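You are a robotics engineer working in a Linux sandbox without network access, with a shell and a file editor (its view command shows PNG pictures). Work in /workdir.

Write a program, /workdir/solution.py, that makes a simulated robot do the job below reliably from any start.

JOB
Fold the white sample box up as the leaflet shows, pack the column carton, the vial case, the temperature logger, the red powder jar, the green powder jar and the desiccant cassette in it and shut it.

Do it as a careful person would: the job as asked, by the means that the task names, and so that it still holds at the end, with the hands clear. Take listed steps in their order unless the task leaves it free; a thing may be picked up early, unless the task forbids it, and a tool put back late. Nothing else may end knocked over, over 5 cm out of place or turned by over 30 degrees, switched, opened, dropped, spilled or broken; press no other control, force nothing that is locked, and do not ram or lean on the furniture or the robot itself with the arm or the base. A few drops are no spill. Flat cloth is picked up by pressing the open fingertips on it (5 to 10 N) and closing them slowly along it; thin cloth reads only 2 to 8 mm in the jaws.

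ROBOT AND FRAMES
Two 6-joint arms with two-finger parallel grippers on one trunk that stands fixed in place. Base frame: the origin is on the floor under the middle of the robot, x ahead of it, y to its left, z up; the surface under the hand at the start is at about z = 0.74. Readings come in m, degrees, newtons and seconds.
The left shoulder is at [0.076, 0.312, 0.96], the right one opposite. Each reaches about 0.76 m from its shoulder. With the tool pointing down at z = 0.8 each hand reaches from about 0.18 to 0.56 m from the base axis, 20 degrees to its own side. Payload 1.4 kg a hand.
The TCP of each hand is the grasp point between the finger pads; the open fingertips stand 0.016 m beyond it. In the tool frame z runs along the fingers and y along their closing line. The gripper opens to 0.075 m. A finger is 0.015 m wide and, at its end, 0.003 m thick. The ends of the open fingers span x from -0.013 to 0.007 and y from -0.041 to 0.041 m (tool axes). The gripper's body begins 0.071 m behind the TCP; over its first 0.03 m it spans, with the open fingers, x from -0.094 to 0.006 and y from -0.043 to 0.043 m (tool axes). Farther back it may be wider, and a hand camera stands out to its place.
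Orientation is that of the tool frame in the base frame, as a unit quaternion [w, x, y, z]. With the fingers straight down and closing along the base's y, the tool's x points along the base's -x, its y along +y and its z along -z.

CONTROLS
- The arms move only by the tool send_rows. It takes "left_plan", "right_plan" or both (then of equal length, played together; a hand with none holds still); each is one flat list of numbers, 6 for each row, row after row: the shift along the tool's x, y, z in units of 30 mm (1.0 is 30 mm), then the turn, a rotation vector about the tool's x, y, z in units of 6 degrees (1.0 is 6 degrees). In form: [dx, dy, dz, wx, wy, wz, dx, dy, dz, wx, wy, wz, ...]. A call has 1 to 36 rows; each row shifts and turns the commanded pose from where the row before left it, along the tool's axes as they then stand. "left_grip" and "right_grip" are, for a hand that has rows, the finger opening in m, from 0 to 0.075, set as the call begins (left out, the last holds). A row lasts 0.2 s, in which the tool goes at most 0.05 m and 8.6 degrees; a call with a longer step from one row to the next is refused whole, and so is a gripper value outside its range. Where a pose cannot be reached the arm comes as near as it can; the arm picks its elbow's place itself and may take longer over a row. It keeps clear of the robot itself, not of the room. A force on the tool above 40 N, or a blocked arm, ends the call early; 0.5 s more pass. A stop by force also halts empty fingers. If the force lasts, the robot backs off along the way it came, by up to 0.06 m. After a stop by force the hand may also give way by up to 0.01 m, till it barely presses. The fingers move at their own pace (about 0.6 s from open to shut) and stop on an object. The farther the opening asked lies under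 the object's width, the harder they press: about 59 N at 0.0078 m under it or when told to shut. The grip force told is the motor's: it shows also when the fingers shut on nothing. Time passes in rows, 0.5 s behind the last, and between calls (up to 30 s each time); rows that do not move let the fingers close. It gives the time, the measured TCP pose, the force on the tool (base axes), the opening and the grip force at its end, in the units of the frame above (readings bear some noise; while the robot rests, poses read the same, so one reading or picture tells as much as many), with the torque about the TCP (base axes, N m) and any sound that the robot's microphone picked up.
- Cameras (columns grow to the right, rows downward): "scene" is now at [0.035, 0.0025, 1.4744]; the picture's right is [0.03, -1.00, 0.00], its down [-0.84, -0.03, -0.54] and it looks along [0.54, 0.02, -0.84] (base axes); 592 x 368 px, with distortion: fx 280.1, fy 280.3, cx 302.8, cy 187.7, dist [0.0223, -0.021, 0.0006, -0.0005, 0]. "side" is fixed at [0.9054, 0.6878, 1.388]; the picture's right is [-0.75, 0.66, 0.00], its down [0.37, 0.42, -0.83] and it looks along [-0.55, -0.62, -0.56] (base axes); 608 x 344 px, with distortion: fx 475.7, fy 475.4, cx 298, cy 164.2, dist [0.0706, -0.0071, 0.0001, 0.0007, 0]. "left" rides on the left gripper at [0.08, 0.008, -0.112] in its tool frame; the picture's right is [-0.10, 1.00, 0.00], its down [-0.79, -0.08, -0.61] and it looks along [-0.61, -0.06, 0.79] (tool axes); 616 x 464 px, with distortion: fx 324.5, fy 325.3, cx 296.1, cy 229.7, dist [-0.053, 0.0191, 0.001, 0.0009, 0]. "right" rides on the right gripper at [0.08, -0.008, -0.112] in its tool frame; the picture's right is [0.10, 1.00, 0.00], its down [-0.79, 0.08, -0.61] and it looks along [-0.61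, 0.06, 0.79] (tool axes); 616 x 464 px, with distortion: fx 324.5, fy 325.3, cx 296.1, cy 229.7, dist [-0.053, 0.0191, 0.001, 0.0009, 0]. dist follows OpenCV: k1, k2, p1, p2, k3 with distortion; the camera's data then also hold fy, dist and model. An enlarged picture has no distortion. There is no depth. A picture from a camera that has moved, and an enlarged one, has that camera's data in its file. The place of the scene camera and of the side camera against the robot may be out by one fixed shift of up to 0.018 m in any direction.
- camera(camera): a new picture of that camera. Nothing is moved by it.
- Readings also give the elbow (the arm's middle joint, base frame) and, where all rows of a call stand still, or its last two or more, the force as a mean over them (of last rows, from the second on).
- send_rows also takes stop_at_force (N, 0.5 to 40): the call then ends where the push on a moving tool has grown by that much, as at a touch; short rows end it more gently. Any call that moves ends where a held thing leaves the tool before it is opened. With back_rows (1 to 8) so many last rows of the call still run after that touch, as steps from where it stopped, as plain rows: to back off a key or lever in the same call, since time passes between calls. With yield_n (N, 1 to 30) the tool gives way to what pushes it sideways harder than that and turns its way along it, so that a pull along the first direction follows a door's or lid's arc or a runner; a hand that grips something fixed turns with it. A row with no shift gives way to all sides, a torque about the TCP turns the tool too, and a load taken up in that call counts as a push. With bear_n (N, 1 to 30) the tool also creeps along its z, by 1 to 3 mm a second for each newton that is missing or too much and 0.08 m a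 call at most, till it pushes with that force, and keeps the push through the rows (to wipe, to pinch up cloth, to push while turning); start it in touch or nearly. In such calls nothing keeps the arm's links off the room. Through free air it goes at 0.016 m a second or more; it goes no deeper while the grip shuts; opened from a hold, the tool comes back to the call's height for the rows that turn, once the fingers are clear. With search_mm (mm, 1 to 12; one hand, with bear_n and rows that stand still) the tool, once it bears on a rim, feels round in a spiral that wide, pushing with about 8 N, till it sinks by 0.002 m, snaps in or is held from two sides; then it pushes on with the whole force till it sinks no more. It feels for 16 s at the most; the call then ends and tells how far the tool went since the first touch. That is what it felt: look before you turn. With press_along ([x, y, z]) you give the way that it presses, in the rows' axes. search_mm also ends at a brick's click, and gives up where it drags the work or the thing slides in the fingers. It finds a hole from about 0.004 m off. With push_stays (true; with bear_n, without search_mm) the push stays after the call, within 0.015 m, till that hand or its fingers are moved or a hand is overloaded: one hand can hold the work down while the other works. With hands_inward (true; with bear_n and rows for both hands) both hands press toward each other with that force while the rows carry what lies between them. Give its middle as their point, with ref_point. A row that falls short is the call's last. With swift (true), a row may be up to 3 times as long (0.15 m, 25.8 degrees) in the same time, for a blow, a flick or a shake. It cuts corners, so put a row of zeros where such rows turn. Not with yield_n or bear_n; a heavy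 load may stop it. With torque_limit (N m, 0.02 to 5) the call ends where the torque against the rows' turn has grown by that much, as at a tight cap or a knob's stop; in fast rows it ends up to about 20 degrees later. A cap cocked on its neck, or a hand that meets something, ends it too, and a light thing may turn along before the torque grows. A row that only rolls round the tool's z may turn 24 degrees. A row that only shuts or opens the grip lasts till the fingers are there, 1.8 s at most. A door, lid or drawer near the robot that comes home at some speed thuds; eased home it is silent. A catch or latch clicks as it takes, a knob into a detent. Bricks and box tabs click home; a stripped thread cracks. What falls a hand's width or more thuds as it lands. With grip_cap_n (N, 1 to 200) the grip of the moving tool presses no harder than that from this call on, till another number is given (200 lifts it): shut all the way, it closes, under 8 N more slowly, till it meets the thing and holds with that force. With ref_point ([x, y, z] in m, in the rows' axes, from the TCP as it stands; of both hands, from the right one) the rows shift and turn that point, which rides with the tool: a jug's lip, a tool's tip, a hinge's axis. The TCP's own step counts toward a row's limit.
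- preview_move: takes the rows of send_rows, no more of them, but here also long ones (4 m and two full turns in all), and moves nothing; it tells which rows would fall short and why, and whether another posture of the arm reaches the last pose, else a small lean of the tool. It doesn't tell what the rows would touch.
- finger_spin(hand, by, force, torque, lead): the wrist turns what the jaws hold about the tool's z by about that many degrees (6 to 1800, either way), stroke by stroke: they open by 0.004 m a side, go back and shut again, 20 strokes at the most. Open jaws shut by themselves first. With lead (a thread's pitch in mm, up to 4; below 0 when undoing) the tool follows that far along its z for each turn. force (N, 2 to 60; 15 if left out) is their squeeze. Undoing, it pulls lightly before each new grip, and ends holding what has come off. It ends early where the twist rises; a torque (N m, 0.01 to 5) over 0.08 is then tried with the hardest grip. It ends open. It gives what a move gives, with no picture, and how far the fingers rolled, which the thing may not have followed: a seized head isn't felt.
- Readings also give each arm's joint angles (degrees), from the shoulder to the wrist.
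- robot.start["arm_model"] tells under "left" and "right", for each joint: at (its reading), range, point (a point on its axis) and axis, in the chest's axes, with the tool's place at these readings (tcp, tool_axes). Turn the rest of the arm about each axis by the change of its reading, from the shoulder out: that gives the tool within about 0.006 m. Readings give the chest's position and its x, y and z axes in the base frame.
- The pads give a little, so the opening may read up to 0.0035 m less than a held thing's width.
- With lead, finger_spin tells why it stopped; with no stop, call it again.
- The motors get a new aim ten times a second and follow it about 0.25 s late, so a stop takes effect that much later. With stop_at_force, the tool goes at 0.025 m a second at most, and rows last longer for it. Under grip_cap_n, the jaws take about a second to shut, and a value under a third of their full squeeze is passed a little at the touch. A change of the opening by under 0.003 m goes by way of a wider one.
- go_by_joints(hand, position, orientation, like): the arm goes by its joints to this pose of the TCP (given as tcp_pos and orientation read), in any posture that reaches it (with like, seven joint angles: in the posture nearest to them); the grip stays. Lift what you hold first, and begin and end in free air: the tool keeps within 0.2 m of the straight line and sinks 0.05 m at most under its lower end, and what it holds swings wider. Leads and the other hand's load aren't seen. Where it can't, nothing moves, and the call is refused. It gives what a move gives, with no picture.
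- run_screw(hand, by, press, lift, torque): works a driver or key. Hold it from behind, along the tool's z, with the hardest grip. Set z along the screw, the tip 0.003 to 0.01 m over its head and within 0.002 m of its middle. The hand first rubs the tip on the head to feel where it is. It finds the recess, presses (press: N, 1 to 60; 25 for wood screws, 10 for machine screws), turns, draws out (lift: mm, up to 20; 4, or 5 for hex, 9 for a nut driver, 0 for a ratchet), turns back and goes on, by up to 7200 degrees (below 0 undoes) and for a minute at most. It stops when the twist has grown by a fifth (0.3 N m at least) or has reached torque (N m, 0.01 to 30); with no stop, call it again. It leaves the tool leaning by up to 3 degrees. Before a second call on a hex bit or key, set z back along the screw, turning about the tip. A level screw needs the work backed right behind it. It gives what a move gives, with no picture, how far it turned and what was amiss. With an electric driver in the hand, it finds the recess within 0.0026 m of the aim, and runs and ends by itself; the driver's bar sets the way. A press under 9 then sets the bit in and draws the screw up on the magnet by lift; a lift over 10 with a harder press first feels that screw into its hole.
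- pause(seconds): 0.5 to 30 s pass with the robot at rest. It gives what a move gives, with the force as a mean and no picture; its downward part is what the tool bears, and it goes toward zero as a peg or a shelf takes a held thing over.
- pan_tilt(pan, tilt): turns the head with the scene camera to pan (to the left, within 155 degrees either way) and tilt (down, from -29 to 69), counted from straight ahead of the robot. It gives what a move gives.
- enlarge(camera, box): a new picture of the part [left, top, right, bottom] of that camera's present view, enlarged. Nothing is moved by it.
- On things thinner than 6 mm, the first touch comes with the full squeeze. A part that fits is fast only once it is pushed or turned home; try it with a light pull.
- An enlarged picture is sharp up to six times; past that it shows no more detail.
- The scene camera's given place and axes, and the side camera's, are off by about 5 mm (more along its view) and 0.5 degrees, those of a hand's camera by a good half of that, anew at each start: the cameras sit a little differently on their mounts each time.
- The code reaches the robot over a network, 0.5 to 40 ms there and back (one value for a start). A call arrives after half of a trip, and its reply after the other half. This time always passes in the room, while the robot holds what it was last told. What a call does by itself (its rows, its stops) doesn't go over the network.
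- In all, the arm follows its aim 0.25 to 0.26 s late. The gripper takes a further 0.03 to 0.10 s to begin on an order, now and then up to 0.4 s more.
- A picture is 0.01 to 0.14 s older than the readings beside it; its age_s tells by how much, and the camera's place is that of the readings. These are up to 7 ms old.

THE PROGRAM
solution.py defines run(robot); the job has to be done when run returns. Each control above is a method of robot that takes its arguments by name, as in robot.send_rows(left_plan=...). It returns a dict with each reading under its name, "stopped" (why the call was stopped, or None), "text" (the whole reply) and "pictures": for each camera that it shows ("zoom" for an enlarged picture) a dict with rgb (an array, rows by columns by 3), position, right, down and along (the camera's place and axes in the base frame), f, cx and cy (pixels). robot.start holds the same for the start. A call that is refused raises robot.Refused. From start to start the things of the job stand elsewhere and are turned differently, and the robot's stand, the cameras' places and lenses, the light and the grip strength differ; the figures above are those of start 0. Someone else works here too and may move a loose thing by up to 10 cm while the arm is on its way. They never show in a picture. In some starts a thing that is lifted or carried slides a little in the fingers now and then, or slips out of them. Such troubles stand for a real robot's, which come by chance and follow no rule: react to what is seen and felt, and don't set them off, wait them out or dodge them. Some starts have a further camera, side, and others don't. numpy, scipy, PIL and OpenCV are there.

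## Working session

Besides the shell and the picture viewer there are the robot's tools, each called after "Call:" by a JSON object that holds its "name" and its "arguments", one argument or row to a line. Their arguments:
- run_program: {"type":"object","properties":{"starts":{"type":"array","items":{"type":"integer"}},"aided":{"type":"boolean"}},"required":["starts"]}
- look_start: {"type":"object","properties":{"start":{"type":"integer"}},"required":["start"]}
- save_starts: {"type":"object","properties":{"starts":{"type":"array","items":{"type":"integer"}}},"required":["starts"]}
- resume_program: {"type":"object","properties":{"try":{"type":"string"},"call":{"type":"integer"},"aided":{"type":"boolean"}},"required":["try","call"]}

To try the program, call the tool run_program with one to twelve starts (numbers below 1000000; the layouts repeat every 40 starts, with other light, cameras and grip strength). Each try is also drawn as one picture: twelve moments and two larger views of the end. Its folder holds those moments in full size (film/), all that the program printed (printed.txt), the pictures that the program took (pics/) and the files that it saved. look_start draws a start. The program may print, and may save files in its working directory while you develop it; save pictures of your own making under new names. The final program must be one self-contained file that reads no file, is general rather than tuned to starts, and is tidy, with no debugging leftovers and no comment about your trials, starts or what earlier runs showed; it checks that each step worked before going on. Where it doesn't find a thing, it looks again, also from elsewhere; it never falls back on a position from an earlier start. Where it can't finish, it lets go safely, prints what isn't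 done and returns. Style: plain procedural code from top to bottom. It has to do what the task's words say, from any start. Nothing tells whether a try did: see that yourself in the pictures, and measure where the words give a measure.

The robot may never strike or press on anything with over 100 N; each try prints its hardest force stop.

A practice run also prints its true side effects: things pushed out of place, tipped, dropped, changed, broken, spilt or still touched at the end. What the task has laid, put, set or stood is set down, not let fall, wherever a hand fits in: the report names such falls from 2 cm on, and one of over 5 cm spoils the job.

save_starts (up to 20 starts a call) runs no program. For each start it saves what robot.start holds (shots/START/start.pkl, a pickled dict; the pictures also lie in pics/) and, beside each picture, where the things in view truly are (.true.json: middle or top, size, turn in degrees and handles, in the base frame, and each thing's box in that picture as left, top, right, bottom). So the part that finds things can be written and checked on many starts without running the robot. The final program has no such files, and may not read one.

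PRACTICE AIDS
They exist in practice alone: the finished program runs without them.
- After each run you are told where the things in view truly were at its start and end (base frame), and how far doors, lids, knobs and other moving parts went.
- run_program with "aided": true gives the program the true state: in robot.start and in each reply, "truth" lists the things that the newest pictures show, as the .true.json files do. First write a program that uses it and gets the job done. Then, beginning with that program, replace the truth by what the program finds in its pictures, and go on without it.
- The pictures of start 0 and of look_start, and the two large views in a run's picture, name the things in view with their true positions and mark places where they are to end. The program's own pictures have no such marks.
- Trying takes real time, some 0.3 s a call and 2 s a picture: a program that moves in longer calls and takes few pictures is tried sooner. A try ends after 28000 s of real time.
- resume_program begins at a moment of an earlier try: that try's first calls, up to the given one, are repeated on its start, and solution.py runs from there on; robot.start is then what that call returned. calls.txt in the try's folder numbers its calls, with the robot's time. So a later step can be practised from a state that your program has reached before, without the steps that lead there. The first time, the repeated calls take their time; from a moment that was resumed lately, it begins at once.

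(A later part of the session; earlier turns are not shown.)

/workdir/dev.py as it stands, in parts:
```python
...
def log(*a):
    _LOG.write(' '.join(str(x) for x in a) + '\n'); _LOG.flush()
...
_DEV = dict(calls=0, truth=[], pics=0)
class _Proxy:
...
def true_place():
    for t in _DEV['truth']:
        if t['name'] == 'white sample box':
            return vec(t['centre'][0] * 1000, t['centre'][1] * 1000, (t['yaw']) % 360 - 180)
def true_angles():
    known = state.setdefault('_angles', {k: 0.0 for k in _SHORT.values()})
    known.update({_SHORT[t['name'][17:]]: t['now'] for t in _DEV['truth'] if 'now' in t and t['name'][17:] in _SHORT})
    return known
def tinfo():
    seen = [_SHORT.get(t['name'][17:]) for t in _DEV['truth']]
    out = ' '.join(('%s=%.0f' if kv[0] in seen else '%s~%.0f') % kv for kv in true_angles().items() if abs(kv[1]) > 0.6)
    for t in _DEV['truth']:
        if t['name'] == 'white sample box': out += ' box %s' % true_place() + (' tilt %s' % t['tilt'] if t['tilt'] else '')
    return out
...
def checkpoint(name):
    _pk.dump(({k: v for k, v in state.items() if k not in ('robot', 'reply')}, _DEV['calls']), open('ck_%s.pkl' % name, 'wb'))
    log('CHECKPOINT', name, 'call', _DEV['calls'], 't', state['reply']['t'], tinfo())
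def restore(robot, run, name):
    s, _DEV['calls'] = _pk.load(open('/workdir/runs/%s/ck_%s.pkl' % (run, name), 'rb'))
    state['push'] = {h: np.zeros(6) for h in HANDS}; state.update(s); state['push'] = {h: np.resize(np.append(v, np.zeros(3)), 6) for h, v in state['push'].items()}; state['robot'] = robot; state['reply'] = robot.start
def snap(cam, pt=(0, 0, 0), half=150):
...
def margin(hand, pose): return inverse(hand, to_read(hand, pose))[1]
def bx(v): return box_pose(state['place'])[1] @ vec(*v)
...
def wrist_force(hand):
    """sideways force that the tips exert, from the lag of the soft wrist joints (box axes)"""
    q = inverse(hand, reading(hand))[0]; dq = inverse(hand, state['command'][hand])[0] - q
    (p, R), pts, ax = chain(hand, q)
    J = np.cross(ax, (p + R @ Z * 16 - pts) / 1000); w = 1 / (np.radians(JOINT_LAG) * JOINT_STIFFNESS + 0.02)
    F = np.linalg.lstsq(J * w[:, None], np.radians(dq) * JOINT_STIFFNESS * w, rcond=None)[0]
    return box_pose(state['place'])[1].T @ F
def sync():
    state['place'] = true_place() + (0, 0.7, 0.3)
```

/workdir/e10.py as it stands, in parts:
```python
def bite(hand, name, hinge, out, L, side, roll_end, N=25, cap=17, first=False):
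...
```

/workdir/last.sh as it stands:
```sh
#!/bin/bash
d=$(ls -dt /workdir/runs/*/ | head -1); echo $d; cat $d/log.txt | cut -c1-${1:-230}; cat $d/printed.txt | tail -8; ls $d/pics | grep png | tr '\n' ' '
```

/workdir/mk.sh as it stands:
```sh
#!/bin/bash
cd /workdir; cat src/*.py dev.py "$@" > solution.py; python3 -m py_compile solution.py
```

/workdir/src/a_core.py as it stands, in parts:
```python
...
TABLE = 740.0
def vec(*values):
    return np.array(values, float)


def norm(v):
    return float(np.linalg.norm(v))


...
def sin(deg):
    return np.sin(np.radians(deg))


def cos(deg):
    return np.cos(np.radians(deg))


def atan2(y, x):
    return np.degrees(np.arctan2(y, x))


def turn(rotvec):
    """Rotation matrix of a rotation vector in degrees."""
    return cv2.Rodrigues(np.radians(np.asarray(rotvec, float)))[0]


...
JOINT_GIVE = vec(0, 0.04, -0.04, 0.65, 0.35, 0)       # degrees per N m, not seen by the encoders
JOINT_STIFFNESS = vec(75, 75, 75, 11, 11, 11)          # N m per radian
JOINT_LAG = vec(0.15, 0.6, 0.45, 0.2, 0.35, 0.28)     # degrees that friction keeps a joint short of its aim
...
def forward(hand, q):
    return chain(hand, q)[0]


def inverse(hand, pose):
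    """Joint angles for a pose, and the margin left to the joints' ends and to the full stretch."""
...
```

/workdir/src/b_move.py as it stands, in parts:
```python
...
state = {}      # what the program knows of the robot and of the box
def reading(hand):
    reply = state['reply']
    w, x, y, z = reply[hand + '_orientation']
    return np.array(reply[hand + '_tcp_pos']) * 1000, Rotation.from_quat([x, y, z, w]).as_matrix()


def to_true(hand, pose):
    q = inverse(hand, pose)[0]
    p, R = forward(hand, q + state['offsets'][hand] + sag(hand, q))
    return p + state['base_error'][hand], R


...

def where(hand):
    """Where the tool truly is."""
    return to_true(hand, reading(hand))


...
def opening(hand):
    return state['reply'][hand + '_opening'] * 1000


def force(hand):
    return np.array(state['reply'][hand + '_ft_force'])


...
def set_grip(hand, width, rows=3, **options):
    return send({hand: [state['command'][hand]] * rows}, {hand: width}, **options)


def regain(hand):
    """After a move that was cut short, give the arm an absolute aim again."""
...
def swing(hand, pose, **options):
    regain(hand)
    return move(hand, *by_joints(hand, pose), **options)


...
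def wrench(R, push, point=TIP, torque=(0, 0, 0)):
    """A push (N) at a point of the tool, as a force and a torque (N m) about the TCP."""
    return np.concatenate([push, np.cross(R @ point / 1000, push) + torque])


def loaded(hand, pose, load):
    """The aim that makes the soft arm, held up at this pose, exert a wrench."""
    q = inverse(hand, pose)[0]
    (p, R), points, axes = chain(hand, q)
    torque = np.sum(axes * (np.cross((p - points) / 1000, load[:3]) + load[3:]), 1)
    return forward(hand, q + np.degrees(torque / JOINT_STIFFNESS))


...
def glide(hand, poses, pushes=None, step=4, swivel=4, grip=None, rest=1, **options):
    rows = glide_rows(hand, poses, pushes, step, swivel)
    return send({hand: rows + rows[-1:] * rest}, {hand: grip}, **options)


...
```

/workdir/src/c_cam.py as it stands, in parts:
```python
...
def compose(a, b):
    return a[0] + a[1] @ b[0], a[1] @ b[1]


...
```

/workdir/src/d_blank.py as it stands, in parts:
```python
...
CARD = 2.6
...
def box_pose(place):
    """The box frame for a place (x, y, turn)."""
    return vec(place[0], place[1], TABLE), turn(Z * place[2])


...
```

```bash
cd /workdir
python3 - <<'E'
import re
s=open('/workdir/src/b_move.py').read()
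s=s.replace('''def where(hand):
    """Where the tool truly is."""
    return to_true(hand, reading(hand))
''','''def effort(hand):
    """The torque that each joint exerts beyond its friction."""
    lag = inverse(hand, state['command'][hand])[0] - inverse(hand, reading(hand))[0]
    return np.radians(lag - np.clip(lag, -JOINT_LAG, JOINT_LAG)) * JOINT_STIFFNESS


def where(hand):
    """Where the tool truly is."""
    return to_true(hand, forward(hand, inverse(hand, reading(hand))[0] - JOINT_GIVE * effort(hand)))
''')
s=s.replace("return forward(hand, q + np.degrees(torque / JOINT_STIFFNESS))","return forward(hand, q + np.degrees(torque / JOINT_STIFFNESS) + JOINT_GIVE * torque)")
open('/workdir/src/b_move.py','w').write(s)
E
cat > src/e_box.py <<'E'


# ---------------------------------------------------------------- the box as hinged panels

SIDES = {'near': -1, 'far': 1}


def both_halves(half):
    return half + [(-x, y) for x, y in half[::-1]]


def panel_table():
    """For each panel: its parent, a point of its crease, the way outward from it, and its outline in the flat blank."""
    panels = {'bottom': (None, (0, 0), (0, 1), both_halves([(101.5, -86.6), (101.5, 86.6)])),
              'front wall': ('bottom', (0, 86.6), (0, 1), both_halves([(103, 86.6), (103, 134.6)])),
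              'wall top': ('front wall', (0, 134.6), (0, 1), both_halves([(103, 134.6), (99.1, 141.4)])),
              'inner wall': ('wall top', (0, 141.4), (0, 1),
                             both_halves([(99.1, 141.4), (96.2, 186.7), (73, 186.7), (72, 189.7), (40, 189.7), (39, 186.7)])),
              'back wall': ('bottom', (0, -86.6), (0, -1), both_halves([(103, -86.6), (103, -135.1)])),
              'lid': ('back wall', (0, -135.1), (0, -1), both_halves([(98.2, -135.1), (98.2, -297.4)])),
              'lid flap': ('lid', (0, -297.4), (0, -1), both_halves([(92.1, -297.4), (92.1, -302.2), (80.8, -340.4)]))}
    for side, s in SIDES.items():
        for name, parent, crease, out, outline in (
                ('wall', 'bottom', (101.5, 0), (1, 0), [(101.5, -83.1), (150, -83.1), (150, 83.1), (101.5, 83.1)]),
                ('front ear', side + ' wall', (126.5, 83.1), (0, 1), [(105, 83.1), (148.1, 83.1), (148.1, 122.1), (138.1, 142.2), (105, 142.2)]),
                ('back ear', side + ' wall', (126.5, -83.1), (0, -1), [(105, -83.1), (148.1, -83.1), (148.1, -121), (138, -140.9), (105, -140.9)]),
                ('wing', 'lid', (98.2, -232), (1, 0), [(98.2, -143), (109.2, -146.1), (125, -163.2), (137.4, -186.6), (137.4, -278.3), (98.2, -293.8)])):
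            panels[side + ' ' + name] = parent, (s * crease[0], crease[1]), (s * out[0], out[1]), [(s * x, y) for x, y in outline]
    return {name: (parent, vec(*crease, CARD / 2), vec(*out, 0), np.array([(x, y, CARD / 2) for x, y in outline]))
            for name, (parent, crease, out, outline) in panels.items()}


PANELS = panel_table()


def panel_pose(name, place=None, angles=None):
    """The pose that takes a panel's points in the flat blank to where they are now."""
    parent, crease, out, _ = PANELS[name]
    if parent is None:
        return box_pose(state['place'] if place is None else place)
    R = turn(np.cross(out, Z) * (state['angles'] if angles is None else angles)[name])
    return compose(panel_pose(parent, place, angles), (crease - R @ crease, R))


def on_box(*point):
    p, B = box_pose(state['place'])
    return p + B @ vec(*point)


def box_axes():
    return box_pose(state['place'])[1]
E
python3 - <<'E'
s=open('/workdir/dev.py').read()
s=s.replace('''def sync():
    state['place'] = true_place() + (0, 0.7, 0.3)
''','''_LONG = dict(nS='near wall', fS='far wall', nFE='near front ear', fFE='far front ear', nBE='near back ear', fBE='far back ear', F='front wall', T='wall top', I='inner wall', B='back wall', L='lid', nW='near wing', fW='far wing', LF='lid flap')
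def sync():
    if true_place() is not None: state['place'] = true_place() + (0, 0.7, 0.3)
    state['angles'] = {_LONG[k]: v for k, v in true_angles().items()}
''')
open('/workdir/dev.py','w').write(s)
E
cat > cr.py <<'E'
WIDTH = {'near wall': 48.5, 'far wall': 48.5, 'near wing': 39.2, 'far wing': 39.2, 'lid flap': 43.0, 'inner wall': 45.3}
class Cr:
    def __init__(s, name, hand='right', along=None, side=None):
        s.hand, s.name, s.L = hand, name, WIDTH[name]
        best = None
        for s.side in ((1, -1) if side is None else (side,)):
            for s.along in ((0, -20, 20) if along is None else (along,)):
                s.sync()
                m = min(margin(hand, s.pose(d, w, r)) for d, w, r in ((5, 60, -2), (0, 45, 45), (30, 75, 0), (10, 3, 45)))
                if best is None or min(m, 25) - abs(s.along) / 10 > best[0]: best = min(m, 25) - abs(s.along) / 10, s.side, s.along, m
        _, s.side, s.along, m = best; s.sync(); log('==', name, 'side', s.side, 'along', s.along, 'margin %.0f' % m)
    def sync(s):
        sync(); _, cr, out, _ = PANELS[s.name]; B = box_axes(); s.n = B @ out; s.a = np.cross(s.n, Z); s.h = on_box(cr[0], cr[1], 0) + s.a * s.along
        s.R0 = np.array([np.cross(s.side * s.n, -Z), s.side * s.n, -Z]).T
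        A = state['angles']; s.th = A[s.name] + (A['wall top'] if s.name == 'inner wall' else 0)
    def pose(s, d, w, roll, z=0):
        R = turn(s.a * roll) @ s.R0
        return s.h - s.n * d + Z * (CARD + z) - R @ vec(-3, -s.side * w / 2, 16), R
    def load(s, P, w, N, share=1, H=0): return wrench(P[1], -Z * N + s.n * H, vec(0, -s.side * (w / 2 + 1.5) * share, 16))
    def show(s, tag):
        p, R = where(s.hand); z = (p + R @ vec(0, -s.side * opening(s.hand) / 2, 16))[2] - TABLE; F = bx(wrist_force(s.hand))
        log('#%d' % _DEV['calls'], tag, 'd %.1f z %.1f roll %.1f' % (s.d_now(), z, s.roll_now()), 'H %.1f N %.1f' % (F @ s.n, -F[2]), 'f %.0f' % norm(force(s.hand)), 'o %.1f g %.0f |' % (opening(s.hand), state['reply'][s.hand + '_grip_force']), tinfo())
    def go(s, steps, share=1, H=0, **kw):
        Ps = [s.pose(d, w, roll) for d, w, roll, N in steps]
        return glide(s.hand, Ps, [s.load(P, st[1], st[3], share, H) for P, st in zip(Ps, steps)], **kw)
    def over(s):
        regain(s.hand); P = s.pose(15, 75, 0, 85)
        swing(s.hand, P, grip=75)
    def down(s, d, w, N, roll=-2, share=0.7):
        high = 15 + s.L * sin(min(s.th, 90))
        glide(s.hand, [s.pose(d, w, roll, high), s.pose(d, w, roll, 7)], step=15, swivel=7, grip=w, grip_cap_n=200, rest=0)
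        s.go([(d, w, roll, 0), (d, w, roll, N)], share, rest=0); s.show('press')
    def d_now(s):
        p, R = where(s.hand); return -(p + R @ vec(0, -s.side * opening(s.hand) / 2, 16) - s.h) @ s.n
    def roll_now(s):
        R = where(s.hand)[1]; return atan2(R[:, 2] @ s.n, -R[2, 2])
    def release(s):
        d = s.d_now(); w = opening(s.hand); roll = s.roll_now()
        glide(s.hand, [s.pose(d, w, roll, 1)], rest=0, grip=min(w + 8, 75)); s.show('ease')
        e = min(d, 25)
        glide(s.hand, [s.pose(d, min(w + 40, 75), roll, 3), s.pose(e, 75, roll, 10), s.pose(e, 75, roll * 0.5, 45), s.pose(e, 75, 0, 80)], step=14, swivel=7, grip=75, grip_cap_n=200, rest=0); s.show('out')
        regain(s.hand); s.sync()
    def A(s, roll=45, N0=8, f0=8, N=16, f=14):
        log('-- A', roll, N0, f0, N, f)
        s.down(6, s.L + 13, N0, share=0.3)
        s.go([(1, s.L - 4, -2, N0)], share=0.3, grip=0, grip_cap_n=f0, rest=3); s.show('shut')
        w = opening(s.hand); d = s.d_now()
        s.go([(d, w, -2, N)], share=0.5, grip=0, grip_cap_n=f, rest=1); s.show('firm')
        w = opening(s.hand)
        s.go([(d, w, r, N) for r in np.linspace(-2, roll, 8)[1:]], swivel=4, rest=0); s.show('rolled')
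        s.release()
    def B(s, roll=36, N=14, f=4):
        reach = s.L * cos(s.th) + 1.3 * sin(s.th); d = 70 - reach
        log('-- B', roll, N, f)
        s.down(d, 75, N)
        s.go([(d, 69, -2, N)], grip=0, grip_cap_n=f, rest=3); s.show('shut')
        height = s.L * sin(s.th)
        def w_of(r, d): return d * cos(r) + np.sqrt(max(s.L ** 2 - (height + d * sin(r)) ** 2, 0))
        for r0, r in ((-2, roll / 2), (roll / 2, roll)):
            w = opening(s.hand); d = s.d_now(); s.go([(d, max(w + w_of(x, d) - w_of(r0, d), 3), x, N) for x in np.linspace(r0, r, 4)[1:]], swivel=4, rest=0); s.show('roll')
        for k in range(4):
            w = opening(s.hand)
            if w < 6: break
            s.go([(s.d_now(), max(w - 16, 3), roll, N)], swivel=4, rest=1); s.show('close')
            if opening(s.hand) > w - 4: break
        s.release()
    def C(s, roll=25, N=12, w1=24, last=3):
        reach = s.L * cos(s.th) + 1.3 * sin(s.th); d = min(70 - reach, s.L + 7)
        log('-- C', roll, N, w1, last)
        s.down(d, 75, N)
        s.go([(d, 75, roll, N)], rest=0); s.show('roll')
        for w in (58, 41, w1):
            s.go([(d, w, roll, N)], rest=0, grip=w); s.show('close')
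        for r in (12, last):
            s.go([(d, w1, r, N)], share=0.3, rest=1); s.show('flat')
        s.go([(d, w1, roll, 2)], rest=0); s.show('back')
        s.release()
E
cat > e13.py <<'E'
def run(robot):
    robot = _Proxy(robot); restore(robot, '008_start17', 'cal')
    for name, a in (('near wing', (45, 8, 8, 16, 14)), ('lid flap', (45, 8, 8, 12, 8)), ('far wing', (45, 8, 8, 16, 20)), ('near wall', (45, 5, 6, 12, 14))):
        k = Cr(name); k.over()
        k.A(*a)
        for i in range(2):
            if k.th < 55: k.B()
        if 'wing' in name and k.th > 50: k.C()
        checkpoint(name.replace(' ', '_'))
    snap('scene', (0, -100, 20), 220)
E
./mk.sh cr.py e13.py
```

```text
(no output)
```

Call:
{"name": "resume_program", "arguments": {
  "try": "008_start17",
  "call": 34,
  "aided": true
}}

```text
start 17: the program ran to its end; ended at 250 s after 95 calls; force stops 0; side effects: none; picture: runs/022_start17/film.png
truly, at the start (base frame, m): white sample box middle [0.433, -0.177, 0.741], turned 175.0 degrees; column carton middle [0.537, 0.143, 0.754], turned -93.0 degrees; white sample box inside top [0.433, -0.178, 0.743], turned 175.0 degrees; vial case middle [0.471, 0.191, 0.754], turned -102.0 degrees; temperature logger middle [0.462, 0.098, 0.752], turned -16.0 degrees; red powder jar middle [0.4, 0.206, 0.754], turned -96.0 degrees; green powder jar middle [0.39, 0.107, 0.754], turned -96.0 degrees; desiccant cassette middle [0.338, 0.162, 0.753], turned -101.0 degrees; steel sample tray middle [0.437, 0.152, 0.746], turned -96.0 degrees; white sample box right front ear middle [0.317, -0.054, 0.741], turned to -0.0 degrees (shut 90.0, open 0.0); white sample box right side middle [0.307, -0.166, 0.741], turned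 to 0.0 degrees (shut 90.0, open 0.0); white sample box inner wall middle [0.446, -0.012, 0.741], turned to -0.0 degrees (shut 90.0, open 0.0); white sample box wall top middle [0.444, -0.039, 0.741], turned to -0.0 degrees (shut 90.0, open 0.0); white sample box front wall middle [0.442, -0.066, 0.741], turned to -0.0 degrees (shut 90.0, open 0.0); white sample box right back ear middle [0.299, -0.276, 0.741], turned to 0.0 degrees (shut 90.0, open 0.0); white sample box back wall middle [0.424, -0.287, 0.741], turned to -0.0 degrees (shut 90.0, open 0.0)
truly, at the end (base frame, m): white sample box middle [0.398, -0.194, 0.741], turned 174.0 degrees; column carton middle [0.537, 0.143, 0.754], turned -93.0 degrees; white sample box inside top [0.398, -0.195, 0.743], turned 174.0 degrees; vial case middle [0.471, 0.191, 0.754], turned -102.0 degrees; temperature logger middle [0.462, 0.098, 0.752], turned -16.0 degrees; red powder jar middle [0.4, 0.206, 0.754], turned -96.0 degrees; green powder jar middle [0.39, 0.107, 0.754], turned -96.0 degrees; desiccant cassette middle [0.338, 0.162, 0.753], turned -101.0 degrees; white sample box right side middle [0.273, -0.181, 0.742], turned to 0.7 degrees (shut 90.0, open 0.0); white sample box right back ear middle [0.262, -0.291, 0.742], turned to 0.4 degrees (shut 90.0, open 0.0); white sample box right front ear middle [0.284, -0.069, 0.742], turned to 0.3 degrees (shut 90.0, open 0.0); white sample box back wall middle [0.387, -0.304, 0.742], turned to 0.0 degrees (shut 90.0, open 0.0); white sample box front wall middle [0.409, -0.083, 0.742], turned to 0.1 degrees (shut 90.0, open 0.0); white sample box wall top middle [0.412, -0.056, 0.742], turned to -0.0 degrees (shut 90.0, open 0.0); white sample box inner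 wall middle [0.414, -0.029, 0.742], turned to -0.0 degrees (shut 90.0, open 0.0); white sample box right lid wing middle [0.261, -0.401, 0.742], turned to 1.2 degrees (shut 90.0, open 0.0)
truly, parts that move: white sample box right front ear turns from 90 (shut) to 0 (open) degrees: -0 at the start, -0 to 0.3 on the way, 0.3 at the end; white sample box right side turns from 90 (shut) to 0 (open) degrees: 0 at the start, 0 to 0.8 on the way, 0.7 at the end; white sample box inner wall turns from 90 (shut) to 0 (open) degrees: -0 at the start, -0 to -0 on the way, -0 at the end; white sample box wall top turns from 90 (shut) to 0 (open) degrees: -0 at the start, -0 to -0 on the way, -0 at the end; white sample box front wall turns from 90 (shut) to 0 (open) degrees: -0 at the start, -0 to 0.2 on the way, 0.1 at the end; white sample box right back ear turns from 90 (shut) to 0 (open) degrees: 0 at the start, 0 to 0.4 on the way, 0.4 at the end; white sample box back wall turns from 90 (shut) to 0 (open) degrees: -0 at the start, -0.1 to 0.1 on the way, 0 at the end; white sample box right lid wing turns from 90 (shut) to 0 (open) degrees: 0 at the start, 0 to 1.4 on the way, 1.2 at the end
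```

```bash
cd /workdir && ./last.sh 150
```

```text
/workdir/runs/022_start17/
== near wing side 1 along 0 margin 11
-- A 45 8 8 16 14
#37 press d 2.6 z 2.5 roll -1.3 H -1.1 N 8.9 f 14 o 51.7 g 0 |  box [ 433. -177.   -5.]
#38 shut d 0.5 z 2.6 roll -1.1 H -1.5 N 10.9 f 13 o 38.4 g 7 |  box [ 433. -177.   -5.]
#39 firm d -4.9 z 1.7 roll -1.5 H -0.9 N 18.3 f 18 o 34.3 g 12 |  box [ 433. -177.   -5.]
#40 rolled d -5.5 z 5.7 roll 43.5 H -0.2 N 14.5 f 14 o 0.0 g 4 |  box [ 431. -178.   -5.]
#41 ease d -4.2 z 6.4 roll 44.4 H 0.4 N 2.2 f 2 o 7.9 g 0 |  box [ 431. -178.   -5.]
#42 out d -5.8 z 82.8 roll 0.2 H -0.4 N 2.9 f 1 o 74.8 g 0 |  box [ 431. -178.   -5.]
-- B 36 14 4
#44 press d 26.7 z 1.4 roll -1.2 H 0.1 N 13.3 f 20 o 74.8 g 0 |  box [ 431. -178.   -5.]
#45 shut d 26.3 z 1.3 roll -0.8 H 0.1 N 14.8 f 21 o 66.8 g 7 | nW=1 box [ 431. -178.   -5.]
#46 roll d 25.0 z 3.2 roll 17.5 H 0.6 N 12.7 f 14 o 51.7 g 0 | nW=1 box [ 431. -178.   -5.]
#47 roll d 22.2 z 5.0 roll 34.4 H 0.8 N 13.6 f 14 o 16.3 g 0 | nW=1 box [ 429. -178.   -6.]
#48 close d 20.3 z 5.2 roll 36.9 H -0.4 N 16.2 f 15 o 0.0 g 40 | nW=1 box [ 428. -178.   -6.]
#49 ease d 21.4 z 6.3 roll 37.7 H 0.5 N 2.6 f 3 o 7.9 g 0 | nW=1 box [ 428. -178.   -6.]
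#50 out d 20.2 z 82.7 roll 0.2 H -0.4 N 1.6 f 1 o 74.5 g 0 | nW=1 box [ 428. -178.   -6.]
-- B 36 14 4
#52 press d 25.4 z 1.2 roll -1.1 H -0.1 N 16.4 f 21 o 74.5 g 0 | nW=1 box [ 428. -178.   -6.]
#53 shut d 25.4 z 1.5 roll -1.0 H 0.3 N 15.5 f 20 o 66.1 g 4 | nW=1 box [ 428. -178.   -6.]
#54 roll d 23.9 z 3.0 roll 16.7 H 1.0 N 12.5 f 16 o 44.1 g 0 | nW=1 box [ 426. -179.   -6.]
#55 roll d 21.3 z 5.2 roll 34.4 H -0.2 N 12.4 f 15 o 15.4 g 0 | nW=1 box [ 425. -179.   -6.]
#56 close d 19.8 z 5.1 roll 36.5 H -0.8 N 15.3 f 17 o 0.0 g 0 | nW=1 box [ 424. -179.   -7.]
#57 ease d 21.0 z 6.0 roll 37.1 H 0.1 N 1.7 f 3 o 7.9 g 0 | nW=1 box [ 424. -179.   -7.]
#58 out d 19.9 z 81.5 roll 0.4 H -0.3 N 0.8 f 2 o 74.5 g 0 | nW=1 box [ 424. -179.   -7.]
CHECKPOINT near_wing call 58 t 112.0 nW=1 box [ 424. -179.   -7.]
== lid flap side -1 along 0 margin 45
-- A 45 8 8 12 8
#61 press d 6.3 z 4.4 roll -2.3 H 0.4 N 12.3 f 13 o 56.5 g 0 | nW=1 box [ 424. -179.   -7.]
#62 shut d 5.5 z 4.6 roll -2.2 H 0.2 N 9.1 f 8 o 49.8 g 6 | nW=1 box [ 424. -181.   -7.]
#63 firm d 5.0 z 3.9 roll -2.3 H 0.6 N 15.5 f 16 o 49.8 g 7 | nW=1 box [ 424. -181.   -7.]
#64 rolled d -1.9 z 4.4 roll 41.9 H 1.4 N 8.3 f 9 o 0.0 g 17 | nW=1 box [ 423. -186.   -7.]
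#65 ease d -2.6 z 8.2 roll 43.2 H 0.2 N 2.3 f 1 o 7.9 g 0 | nW=1 box [ 423. -186.   -7.]
#66 out d -2.3 z 81.7 roll -0.1 H 0.1 N 0.6 f 2 o 75.0 g 0 | nW=1 box [ 423. -186.   -7.]
-- B 36 14 4
#68 press d 25.5 z 3.6 roll -1.5 H 1.2 N 18.1 f 20 o 74.8 g 0 | nW=1 box [ 423. -186.   -7.]
#69 shut d 25.6 z 4.1 roll -1.8 H 1.3 N 15.3 f 15 o 68.7 g 4 | nW=1 box [ 423. -187.   -7.]
#70 roll d 23.3 z 4.1 roll 16.8 H 2.0 N 11.4 f 15 o 50.8 g 0 | nW=1 LF=1 box [ 423. -188.   -7.]
#71 roll d 18.7 z 4.1 roll 34.7 H 2.0 N 13.3 f 15 o 19.1 g 0 | nW=1 LF=1 box [ 423. -192.   -7.]
#72 close d 17.7 z 3.7 roll 36.2 H 0.8 N 15.6 f 16 o 0.0 g 4 | nW=1 LF=1 box [ 423. -195.   -7.]
#73 ease d 16.1 z 7.1 roll 37.5 H -0.3 N 2.1 f 3 o 7.9 g 0 | nW=1 LF=1 box [ 423. -195.   -7.]
#74 out d 16.8 z 81.5 roll -0.0 H -0.1 N 0.3 f 1 o 75.0 g 0 | nW=1 LF=1 box [ 423. -192.   -7.]
-- B 36 14 4
#76 press d 26.4 z 3.5 roll -1.7 H 1.3 N 18.4 f 18 o 74.8 g 0 | nW=1 LF=1 box [ 423. -192.   -7.]
#77 shut d 27.3 z 3.9 roll -1.6 H 1.5 N 16.0 f 16 o 72.5 g 3 | nW=1 LF=1 box [ 423. -193.   -7.]
#78 roll d 23.5 z 4.4 roll 16.4 H 2.1 N 11.0 f 14 o 49.6 g 0 | nW=1 box [ 423. -195.   -7.]
#79 roll d 16.9 z 4.3 roll 34.4 H 3.1 N 14.1 f 8 o 3.7 g 0 | nW=1 box [ 423. -201.   -7.]
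#80 ease d 16.8 z 6.9 roll 35.2 H 0.2 N 2.1 f 2 o 12.0 g 0 | nW=1 box [ 422. -202.   -7.]
#81 out d 16.8 z 83.6 roll -0.2 H -0.0 N 0.3 f 2 o 75.0 g 0 | nW=1 box [ 423. -201.   -7.]
CHECKPOINT lid_flap call 81 t 156.4 nW=1 box [ 423. -201.   -7.]
== far wing side 1 along 0 margin 35
-- A 45 8 8 16 20
#84 press d 6.3 z 3.9 roll -2.0 H 1.3 N 11.1 f 12 o 52.0 g 0 | nW=1 box [ 423. -201.   -7.]
#85 shut d 1.1 z 3.8 roll -1.7 H 1.1 N 8.9 f 8 o 39.8 g 4 | nW=1 fW=2 box [ 422. -201.   -7.]
#86 firm d -21.1 z 2.5 roll -0.5 H 1.8 N 17.7 f 18 o 12.7 g 4 | nW=1 box [ 421. -201.   -7.]
  #87 STOP stopped in row 18 (right hand): the arm was blocked (hand on something outside); the commanded pose is now the measured one
#87 rolled d -14.1 z 9.4 roll 47.1 H 0.0 N -0.0 f 1 o 0.0 g 8 | nW=1 box [ 414. -197.   -8.]
#88 ease d -15.5 z 4.4 roll 47.9 H 0.6 N 0.3 f 4 o 7.8 g 0 | nW=1 box [ 414. -197.   -8.]
#89 out d -4.4 z 65.1 roll -3.9 H 1.5 N -1.2 f 5 o 75.0 g 0 | nW=1 box [ 414. -197.   -8.]
-- B 36 14 4
#92 press d 34.7 z 3.9 roll -2.7 H 3.1 N 16.5 f 17 o 74.5 g 0 | nW=1 box [ 414. -197.   -8.]
#93 shut d 26.2 z 3.5 roll -1.8 H 3.1 N 14.4 f 14 o 63.4 g 7 | nW=1 fW=2 box [ 415. -198.   -8.]
#94 roll d 23.5 z 3.0 roll 16.6 H 1.9 N 10.9 f 15 o 38.7 g 0 | nW=1 box [ 416. -198.   -8.]
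#95 roll d 20.1 z 2.7 roll 34.4 H -0.9 N 10.6 f 11 o 0.0 g 27 | nW=1 box [ 418. -199.   -8.]
#96 ease d 19.1 z 6.0 roll 35.5 H -0.6 N 0.2 f 2 o 7.9 g 0 | nW=1 box [ 418. -199.   -8.]
#97 out d 19.8 z 82.5 roll 0.3 H -0.4 N 0.1 f 3 o 75.0 g 0 | nW=1 box [ 417. -199.   -8.]
-- B 36 14 4
#99 press d 34.1 z 3.6 roll -2.9 H 3.2 N 16.1 f 20 o 74.5 g 0 | nW=1 box [ 417. -199.   -8.]
#100 shut d 28.1 z 3.7 roll -1.4 H 2.9 N 13.6 f 15 o 66.8 g 7 | nW=1 fW=2 box [ 418. -200.   -8.]
#101 roll d 25.6 z 2.9 roll 17.0 H 2.2 N 11.8 f 14 o 45.9 g 0 | nW=1 box [ 419. -200.   -8.]
#102 roll d 22.7 z 3.7 roll 35.0 H -0.4 N 11.1 f 11 o 14.1 g 0 | nW=1 box [ 420. -201.   -7.]
#103 close d 22.4 z 2.0 roll 36.3 H 0.8 N 14.6 f 17 o 0.0 g 30 | nW=1 box [ 421. -201.   -7.]
#104 ease d 21.0 z 6.6 roll 37.9 H -0.5 N 1.2 f 1 o 7.9 g 0 | nW=1 box [ 421. -201.   -7.]
#105 out d 22.2 z 83.3 roll 0.2 H 0.0 N 1.3 f 3 o 75.0 g 0 | nW=1 box [ 420. -202.   -7.]
CHECKPOINT far_wing call 105 t 203.7 nW=1 box [ 420. -202.   -7.]
== near wall side 1 along 0 margin 10
-- A 45 5 6 12 14
#108 press d 3.8 z 2.4 roll -1.4 H -0.8 N 8.9 f 8 o 61.9 g 0 | nW=1 box [ 420. -202.   -7.]
#109 shut d 1.8 z 2.6 roll -1.6 H -1.3 N 9.3 f 7 o 50.5 g 4 | nW=1 box [ 419. -201.   -7.]
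#110 firm d -3.8 z 2.0 roll -1.8 H 0.1 N 13.9 f 13 o 44.5 g 15 | nW=1 box [ 420. -201.   -7.]
#111 rolled d -7.7 z 4.4 roll 42.8 H -0.6 N 8.0 f 10 o 0.0 g 40 | nW=1 box [ 414. -198.   -7.]
#112 ease d -8.0 z 5.0 roll 43.6 H -0.5 N 0.9 f 2 o 7.9 g 0 | nW=1 box [ 414. -198.   -7.]
#113 out d -9.5 z 82.2 roll 0.3 H -0.4 N -0.2 f 2 o 74.5 g 0 | nW=1 box [ 414. -199.   -7.]
-- B 36 14 4
#115 press d 17.9 z 1.3 roll -1.2 H 0.0 N 20.4 f 18 o 74.5 g 0 | nW=1 box [ 414. -199.   -7.]
#116 shut d 17.1 z 1.2 roll -1.2 H 0.2 N 20.8 f 17 o 66.5 g 6 | nW=1 box [ 413. -199.   -7.]
#117 roll d 15.5 z 3.0 roll 16.5 H 1.9 N 13.9 f 13 o 48.9 g 0 | nS=1 nW=1 box [ 411. -198.   -7.]
#118 roll d 10.3 z 4.8 roll 34.6 H 0.7 N 13.3 f 13 o 13.7 g 0 | nS=1 nW~1 box [ 408. -196.   -6.]
#119 close d 9.7 z 4.9 roll 36.5 H -0.1 N 16.3 f 15 o 0.0 g 35 | nS=1 nW~1 box [ 407. -196.   -6.]
#120 ease d 9.8 z 5.4 roll 37.5 H 0.5 N 3.0 f 4 o 7.9 g 0 | nS=1 nW~1 box [ 406. -195.   -6.]
#121 out d 9.6 z 83.3 roll 0.1 H 0.1 N -1.2 f 0 o 74.7 g 0 | nS=1 nW=1 box [ 406. -197.   -6.]
-- B 36 14 4
#123 press d 18.0 z 1.0 roll -1.5 H 0.1 N 20.9 f 21 o 74.5 g 0 | nS=1 nW=1 box [ 406. -197.   -6.]
#124 shut d 17.8 z 1.9 roll -1.5 H 0.9 N 18.5 f 14 o 66.3 g 9 | nS=1 nW=1 box [ 405. -196.   -6.]
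#125 roll d 10.6 z 3.0 roll 16.7 H 1.9 N 14.2 f 11 o 34.9 g 0 | nS=1 nW=1 box [ 402. -195.   -6.]
#126 roll d 6.8 z 4.5 roll 33.9 H 0.6 N 13.1 f 11 o 0.0 g 32 | nS=1 nW~1 box [ 398. -193.   -6.]
#127 ease d 6.7 z 5.6 roll 34.6 H 0.1 N 2.0 f 4 o 7.9 g 0 | nS=1 nW~1 box [ 397. -193.   -6.]
#128 out d 5.5 z 82.9 roll 0.2 H -0.4 N 0.9 f 2 o 75.0 g 0 | nS=1 nW=1 box [ 398. -194.   -6.]
CHECKPOINT near_wall call 128 t 250.0 nS=1 nW=1 box [ 398. -194.   -6.]
160_zoom.png 
```

```bash
cd /workdir
python3 - <<'E'
s=open('/workdir/cr.py').read()
a=s.index("    def A("); b=s.index("    def B(")
s=s[:a]+'''    def A(s, N=28, share=0, r0=-2, f=18, N2=16, roll=45, groove=True):
        log('-- A', N, share, r0, f, N2, roll, groove)
        if groove:
            s.down(4, s.L + 11, 7, share=0.3)
            s.go([(-3, s.L - 4, -1, 7)], share=0.3, grip=0, grip_cap_n=9, rest=3); s.show('shut')
        else:
            s.down(18, s.L + 25, 7, share=0.3)
            s.go([(18, s.L + 18, -2, 7)], share=0.3, grip=0, grip_cap_n=5, rest=3); s.show('shut')
        w = opening(s.hand); d = s.d_now()
        s.go([(d, w, r0, N)], share=share, grip=0, grip_cap_n=5, rest=1); s.show('deep')
        set_grip(s.hand, 0, rows=3, grip_cap_n=f); s.show('firm')
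        w = opening(s.hand)
        s.go([(d, w, 3, (N + N2) / 2), (d, w, 10, N2)], swivel=3, rest=0); s.show('r10')
        if true_angles()[[k for k, v in _LONG.items() if v == s.name][0]] > 3:
            s.go([(d, w, r, N2) for r in (17, 25)], swivel=4, rest=0); s.show('r25')
            s.go([(d, w, r, N2) for r in np.linspace(25, roll, 4)[1:]], swivel=4, rest=0); s.show('rolled')
        s.release()
'''+s[b:]
s=s.replace("grip=min(w + 8, 75)); s.show('ease')","grip=min(w + 8, 75))")
s=s.replace("s.go([(d, w, roll, 0), (d, w, roll, N)], share, rest=0); s.show('press')","s.go([(d, w, roll, 0), (d, w, roll, N)], share, rest=0)")
open('/workdir/cr.py','w').write(s)
E
cat > e13.py <<'E'
def run(robot):
    robot = _Proxy(robot); restore(robot, '008_start17', 'cal')
    for name, a in (('near wing', (28, 0, -1, 18)), ('lid flap', (25, -0.6, -4, 15)), ('far wing', (18, -0.8, -4, 15)), ('near wall', (28, -0.6, -5, 8, 22, 40, False)), ('far wall', (25, -0.6, -4, 10)), ('inner wall', (25, -0.6, -4, 22))):
        k = Cr(name); k.over()
        k.A(*a)
        if k.th < 5: k.A(30, -0.8, -5, 20)
    snap('scene', (0, -100, 20), 220)
E
./mk.sh cr.py e13.py
```

```text
(no output)
```

Call:
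{"name": "resume_program", "arguments": {
  "try": "008_start17",
  "call": 34,
  "aided": true
}}

```text
start 17: the program ran to its end; ended at 260 s after 103 calls; force stops 0; side effects: none; picture: runs/023_start17/film.png
truly, at the start (base frame, m): white sample box middle [0.433, -0.177, 0.741], turned 175.0 degrees; column carton middle [0.537, 0.143, 0.754], turned -93.0 degrees; white sample box inside top [0.433, -0.178, 0.743], turned 175.0 degrees; vial case middle [0.471, 0.191, 0.754], turned -102.0 degrees; temperature logger middle [0.462, 0.098, 0.752], turned -16.0 degrees; red powder jar middle [0.4, 0.206, 0.754], turned -96.0 degrees; green powder jar middle [0.39, 0.107, 0.754], turned -96.0 degrees; desiccant cassette middle [0.338, 0.162, 0.753], turned -101.0 degrees; steel sample tray middle [0.437, 0.152, 0.746], turned -96.0 degrees; white sample box right front ear middle [0.317, -0.054, 0.741], turned to -0.0 degrees (shut 90.0, open 0.0); white sample box right side middle [0.307, -0.166, 0.741], turned to 0.0 degrees (shut 90.0, open 0.0); white sample box inner wall middle [0.446, -0.012, 0.741], turned to -0.0 degrees (shut 90.0, open 0.0); white sample box wall top middle [0.444, -0.039, 0.741], turned to -0.0 degrees (shut 90.0, open 0.0); white sample box front wall middle [0.442, -0.066, 0.741], turned to -0.0 degrees (shut 90.0, open 0.0); white sample box right back ear middle [0.299, -0.276, 0.741], turned to 0.0 degrees (shut 90.0, open 0.0); white sample box back wall middle [0.424, -0.287, 0.741], turned to -0.0 degrees (shut 90.0, open 0.0)
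truly, at the end (base frame, m): white sample box middle [0.403, -0.185, 0.742], turned 176.0 degrees; column carton middle [0.537, 0.143, 0.754], turned -93.0 degrees; white sample box inside top [0.402, -0.187, 0.743], turned 176.0 degrees; vial case middle [0.471, 0.191, 0.754], turned -102.0 degrees; temperature logger middle [0.462, 0.098, 0.752], turned -16.0 degrees; red powder jar middle [0.4, 0.206, 0.754], turned -96.0 degrees; green powder jar middle [0.39, 0.107, 0.754], turned -96.0 degrees; desiccant cassette middle [0.338, 0.162, 0.753], turned -101.0 degrees; white sample box inner wall middle [0.415, -0.02, 0.742], turned to 0.2 degrees (shut 90.0, open 0.0); white sample box wall top middle [0.413, -0.047, 0.742], turned to -0.1 degrees (shut 90.0, open 0.0); white sample box front wall middle [0.411, -0.075, 0.742], turned to -0.0 degrees (shut 90.0, open 0.0); steel sample tray middle [0.437, 0.152, 0.746], turned -96.0 degrees; white sample box right front ear middle [0.286, -0.064, 0.745], turned to 0.0 degrees (shut 90.0, open 0.0); white sample box left front ear middle [0.536, -0.082, 0.742], turned to 0.4 degrees (shut 90.0, open 0.0); white sample box right side middle [0.277, -0.176, 0.745], turned to 8.3 degrees (shut 90.0, open 0.0); white sample box left side middle [0.528, -0.194, 0.742], turned to 0.0 degrees (shut 90.0, open 0.0)
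truly, parts that move: white sample box right front ear turns from 90 (shut) to 0 (open) degrees: -0 at the start, -0 to 0.1 on the way, 0 at the end; white sample box right side turns from 90 (shut) to 0 (open) degrees: 0 at the start, 0 to 16.3 on the way, 8.3 at the end; white sample box inner wall turns from 90 (shut) to 0 (open) degrees: -0 at the start, -0 to 2.2 on the way, 0.2 at the end; white sample box wall top turns from 90 (shut) to 0 (open) degrees: -0 at the start, -0.4 to 0.2 on the way, -0.1 at the end; white sample box front wall turns from 90 (shut) to 0 (open) degrees: -0 at the start, -0.1 to 0.3 on the way, -0 at the end; white sample box right back ear turns from 90 (shut) to 0 (open) degrees: 0 at the start, 0 to 0.1 on the way, 0.1 at the end; white sample box back wall turns from 90 (shut) to 0 (open) degrees: -0 at the start, -0.1 to 0.1 on the way, -0 at the end; white sample box right lid wing turns from 90 (shut) to 0 (open) degrees: 0 at the start, 0 to 0.6 on the way, 0.2 at the end
```

```bash
cd /workdir && ./last.sh 150
```

```text
/workdir/runs/023_start17/
== near wing side 1 along 0 margin 11
-- A 28 0 -1 18 16 45 True
#38 shut d -0.6 z 2.8 roll -0.7 H -0.8 N 8.7 f 10 o 38.9 g 6 |  box [ 432. -177.   -5.]
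#39 deep d -7.0 z -2.2 roll -0.3 H -1.2 N 26.8 f 29 o 38.9 g 6 |  box [ 432. -177.   -5.]
#40 firm d -7.6 z -2.6 roll -0.1 H -1.2 N 27.6 f 28 o 38.5 g 14 |  box [ 432. -177.   -5.]
#41 r10 d -3.3 z 2.6 roll 8.9 H 0.5 N 15.1 f 16 o 19.8 g 0 |  box [ 431. -177.   -5.]
#43 out d -3.3 z 83.5 roll -0.0 H -0.2 N 1.3 f 1 o 74.4 g 0 |  box [ 434. -177.   -4.]
-- A 30 -0.8 -5 20 16 45 True
#46 shut d -3.9 z 2.9 roll -0.2 H -1.2 N 9.9 f 9 o 37.0 g 6 |  box [ 433. -177.   -4.]
#47 deep d -14.6 z -1.5 roll -3.1 H -4.7 N 36.6 f 27 o 33.6 g 9 |  box [ 433. -177.   -4.]
#48 firm d -16.4 z -1.9 roll -3.1 H -4.4 N 34.9 f 28 o 31.6 g 17 |  box [ 433. -177.   -4.]
#49 r10 d -11.7 z 2.7 roll 9.5 H 0.1 N 14.9 f 15 o 6.6 g 0 |  box [ 432. -177.   -4.]
#51 out d -11.9 z 83.9 roll -0.1 H -0.2 N 1.4 f 1 o 75.0 g 0 |  box [ 435. -176.   -3.]
== lid flap side -1 along 0 margin 45
-- A 25 -0.6 -4 15 16 45 True
#55 shut d -3.4 z 5.0 roll -1.1 H 0.3 N 7.8 f 6 o 38.2 g 7 | LF=2 box [ 435. -175.   -3.]
#56 deep d -5.3 z 2.7 roll -3.7 H -0.7 N 27.3 f 29 o 38.2 g 7 |  box [ 435. -175.   -3.]
#57 firm d -6.0 z 2.5 roll -3.7 H -0.7 N 27.4 f 28 o 36.6 g 15 |  box [ 435. -175.   -3.]
#58 r10 d -4.1 z 3.7 roll 9.7 H 1.1 N 15.4 f 19 o 36.4 g 14 | LF=13 box [ 435. -175.   -3.]
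#59 r25 d -10.1 z 3.8 roll 23.4 H 2.5 N 15.0 f 17 o 0.0 g 0 | LF=4 box [ 435. -179.   -3.]
#60 rolled d -9.0 z 3.6 roll 42.9 H 1.5 N 14.1 f 15 o 0.0 g 0 | LF=4 box [ 435. -179.   -3.]
#62 out d -7.6 z 82.6 roll 0.1 H 0.3 N 0.6 f 3 o 74.8 g 0 | LF=4 box [ 435. -177.   -3.]
-- A 30 -0.8 -5 20 16 45 True
#65 shut d -3.4 z 4.9 roll -1.2 H 0.4 N 8.3 f 6 o 38.1 g 7 | LF=6 box [ 435. -176.   -3.]
#66 deep d -9.2 z -2.2 roll -6.0 H -1.6 N 32.9 f 32 o 29.8 g 11 | LF=3 box [ 435. -176.   -3.]
#67 firm d -11.1 z -1.2 roll -6.1 H -1.8 N 33.0 f 32 o 27.8 g 18 | LF=3 box [ 435. -176.   -3.]
#68 r10 d -11.7 z 6.7 roll 11.1 H -0.4 N 14.9 f 20 o 27.8 g 18 | LF=19 box [ 435. -176.   -3.]
#69 r25 d -10.2 z 8.7 roll 25.9 H -0.6 N 14.8 f 17 o 27.6 g 17 | LF=34 box [ 435. -176.   -3.]
#70 rolled d -7.5 z 11.0 roll 47.0 H 1.3 N 18.4 f 21 o 27.6 g 17 | LF=54 box [ 435. -176.   -3.]
#72 out d -7.7 z 84.3 roll 0.1 H 0.1 N 1.3 f 3 o 75.0 g 0 | LF=23 box [ 435. -178.   -3.]
== far wing side 1 along 0 margin 30
-- A 18 -0.8 -4 15 16 45 True
#76 shut d -5.7 z 4.5 roll -0.9 H 1.0 N 7.0 f 6 o 32.5 g 4 | LF=23 box [ 434. -177.   -3.]
#77 deep d -25.6 z 1.7 roll -2.5 H 0.3 N 21.0 f 19 o 11.8 g 2 | LF=23 box [ 434. -177.   -3.]
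#78 firm d -34.0 z 1.6 roll -1.8 H -0.1 N 20.2 f 20 o 0.0 g 40 | LF=23 box [ 433. -177.   -4.]
#79 r10 d -31.2 z 1.8 roll 14.9 H -2.7 N 11.6 f 14 o 0.0 g 40 | LF=23 box [ 433. -177.   -4.]
#81 out d -3.7 z 73.9 roll -0.2 H -0.1 N -0.7 f 5 o 74.5 g 0 | LF=23 box [ 431. -176.   -4.]
-- A 30 -0.8 -5 20 16 45 True
#84 shut d -3.8 z 4.4 roll -0.9 H 0.6 N 6.3 f 5 o 33.1 g 3 | LF=23 box [ 431. -176.   -5.]
  #85 STOP stopped in row 7 (right hand): the arm was blocked (hand on something outside); the commanded pose is now the measured one
#85 deep d -31.2 z 4.7 roll -2.9 H 0.0 N -0.0 f 5 o 0.0 g 23 | LF=23 box [ 430. -175.   -5.]
#86 firm d -32.1 z 5.0 roll -2.7 H -0.2 N -0.4 f 5 o 0.0 g 23 | LF=23 box [ 430. -175.   -5.]
#87 r10 d -28.1 z -0.1 roll 14.7 H -3.1 N 11.3 f 18 o 0.0 g 23 | LF=23 box [ 430. -175.   -5.]
#89 out d -6.3 z 61.7 roll -1.6 H -1.3 N -7.8 f 2 o 75.0 g 0 | LF=23 box [ 428. -176.   -6.]
== near wall side 1 along 0 margin 7
-- A 28 -0.6 -5 8 22 40 False
#94 shut d 14.9 z 2.6 roll -1.8 H -0.7 N 12.5 f 7 o 63.8 g 5 | LF~23 box [ 426. -175.   -6.]
#95 deep d -6.3 z -0.2 roll -2.5 H -4.4 N 31.7 f 31 o 47.7 g 5 | LF~23 box [ 426. -175.   -6.]
#96 firm d -7.1 z 0.1 roll -2.6 H -4.3 N 31.6 f 30 o 46.0 g 4 | LF~23 box [ 426. -175.   -6.]
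#97 r10 d -4.2 z 2.2 roll 13.7 H 0.1 N 24.9 f 26 o 45.4 g 8 | nS=16 LF~23 box [ 427. -175.   -6.]
#98 r25 d -5.0 z 4.3 roll 29.4 H -0.6 N 22.2 f 23 o 42.8 g 0 | nS=9 LF~23 box [ 427. -175.   -6.]
#99 rolled d -6.3 z 5.9 roll 40.9 H -1.3 N 18.5 f 17 o 0.0 g 34 | nS=9 LF~23 box [ 425. -174.   -6.]
#101 out d -6.6 z 81.8 roll 0.1 H 0.1 N -1.3 f 2 o 74.8 g 0 | nS=8 LF~23 box [ 425. -174.   -6.]
== far wall side -1 along 0 margin 24
-- A 25 -0.6 -4 10 16 45 True
#105 shut d 2.1 z 3.8 roll -1.1 H 0.7 N 6.2 f 8 o 54.4 g 5 | nS~8 fS=2 LF~23 box [ 426. -174.   -6.]
#106 deep d -5.7 z -1.4 roll -3.8 H -0.5 N 27.4 f 27 o 47.9 g 7 | nS~8 LF~23 box [ 426. -174.   -6.]
#107 firm d -5.8 z -1.4 roll -3.8 H -0.5 N 27.4 f 27 o 47.7 g 7 | nS~8 LF~23 box [ 426. -174.   -6.]
#108 r10 d -3.7 z 1.5 roll 9.3 H 2.5 N 15.3 f 17 o 31.3 g 0 | nS~8 fS=1 LF~23 box [ 426. -174.   -6.]
#110 out d 6.1 z 78.3 roll 0.1 H -0.5 N -1.7 f 2 o 74.8 g 0 | nS~8 fS=1 LF~23 box [ 422. -174.   -5.]
-- A 30 -0.8 -5 20 16 45 True
#113 shut d -2.5 z 3.7 roll -0.7 H 0.3 N 5.9 f 6 o 46.2 g 4 | nS~8 fS=2 LF~23 box [ 420. -174.   -5.]
  #114 STOP stopped in row 7 (right hand): the arm was blocked (hand on something outside); the commanded pose is now the measured one
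#114 deep d -11.3 z -0.2 roll -4.7 H 0.0 N -0.0 f 5 o 33.4 g 0 | nS~8 LF~23 box [ 414. -174.   -5.]
#115 firm d -38.2 z 3.6 roll -2.8 H -0.4 N 1.9 f 6 o 0.0 g 8 | nS~8 LF~23 box [ 406. -173.   -4.]
#116 r10 d -31.1 z -0.0 roll 15.3 H -3.0 N 12.4 f 17 o 0.0 g 9 | nS~8 LF~23 box [ 406. -173.   -4.]
#118 out d 0.7 z 62.6 roll -1.3 H -0.2 N -4.1 f 1 o 75.0 g 0 | nS~8 LF~23 box [ 402. -173.   -4.]
== inner wall side 1 along 0 margin 36
-- A 25 -0.6 -4 22 16 45 True
#123 shut d -1.8 z 4.2 roll -1.3 H 0.7 N 6.4 f 7 o 42.8 g 5 | nS=8 I=2 LF~23 box [ 402. -174.   -4.]
#124 deep d -6.8 z 0.6 roll -4.3 H 0.4 N 27.1 f 28 o 35.5 g 2 | nS=8 LF~23 box [ 402. -175.   -4.]
#125 firm d -7.3 z 0.7 roll -4.3 H 0.4 N 27.2 f 27 o 34.8 g 19 | nS=8 LF~23 box [ 402. -175.   -4.]
#126 r10 d -10.7 z 3.0 roll 9.5 H 2.0 N 14.1 f 17 o 9.9 g 0 | nS=8 LF~23 box [ 402. -174.   -4.]
#128 out d -11.5 z 85.1 roll 0.3 H -0.0 N 1.3 f 2 o 74.7 g 0 | nS=8 LF~23 box [ 402. -177.   -4.]
-- A 30 -0.8 -5 20 16 45 True
#131 shut d -5.3 z 4.5 roll -1.0 H 0.3 N 5.7 f 7 o 39.1 g 5 | nS=8 I=2 LF~23 box [ 402. -178.   -4.]
#132 deep d -9.8 z -4.1 roll -5.3 H -0.2 N 31.1 f 30 o 31.0 g 7 | nS=8 LF~23 box [ 402. -179.   -4.]
#133 firm d -11.6 z -4.1 roll -5.6 H -0.2 N 31.4 f 32 o 28.6 g 17 | nS=8 LF~23 box [ 402. -179.   -4.]
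#134 r10 d -17.6 z 2.9 roll 9.8 H 1.3 N 13.5 f 17 o 1.1 g 0 | nS=8 LF~23 box [ 402. -177.   -4.]
#136 out d -19.3 z 83.2 roll 0.1 H -0.2 N 0.5 f 0 o 74.5 g 0 | nS=8 LF~23 box [ 403. -185.   -4.]
168_zoom.png 
```

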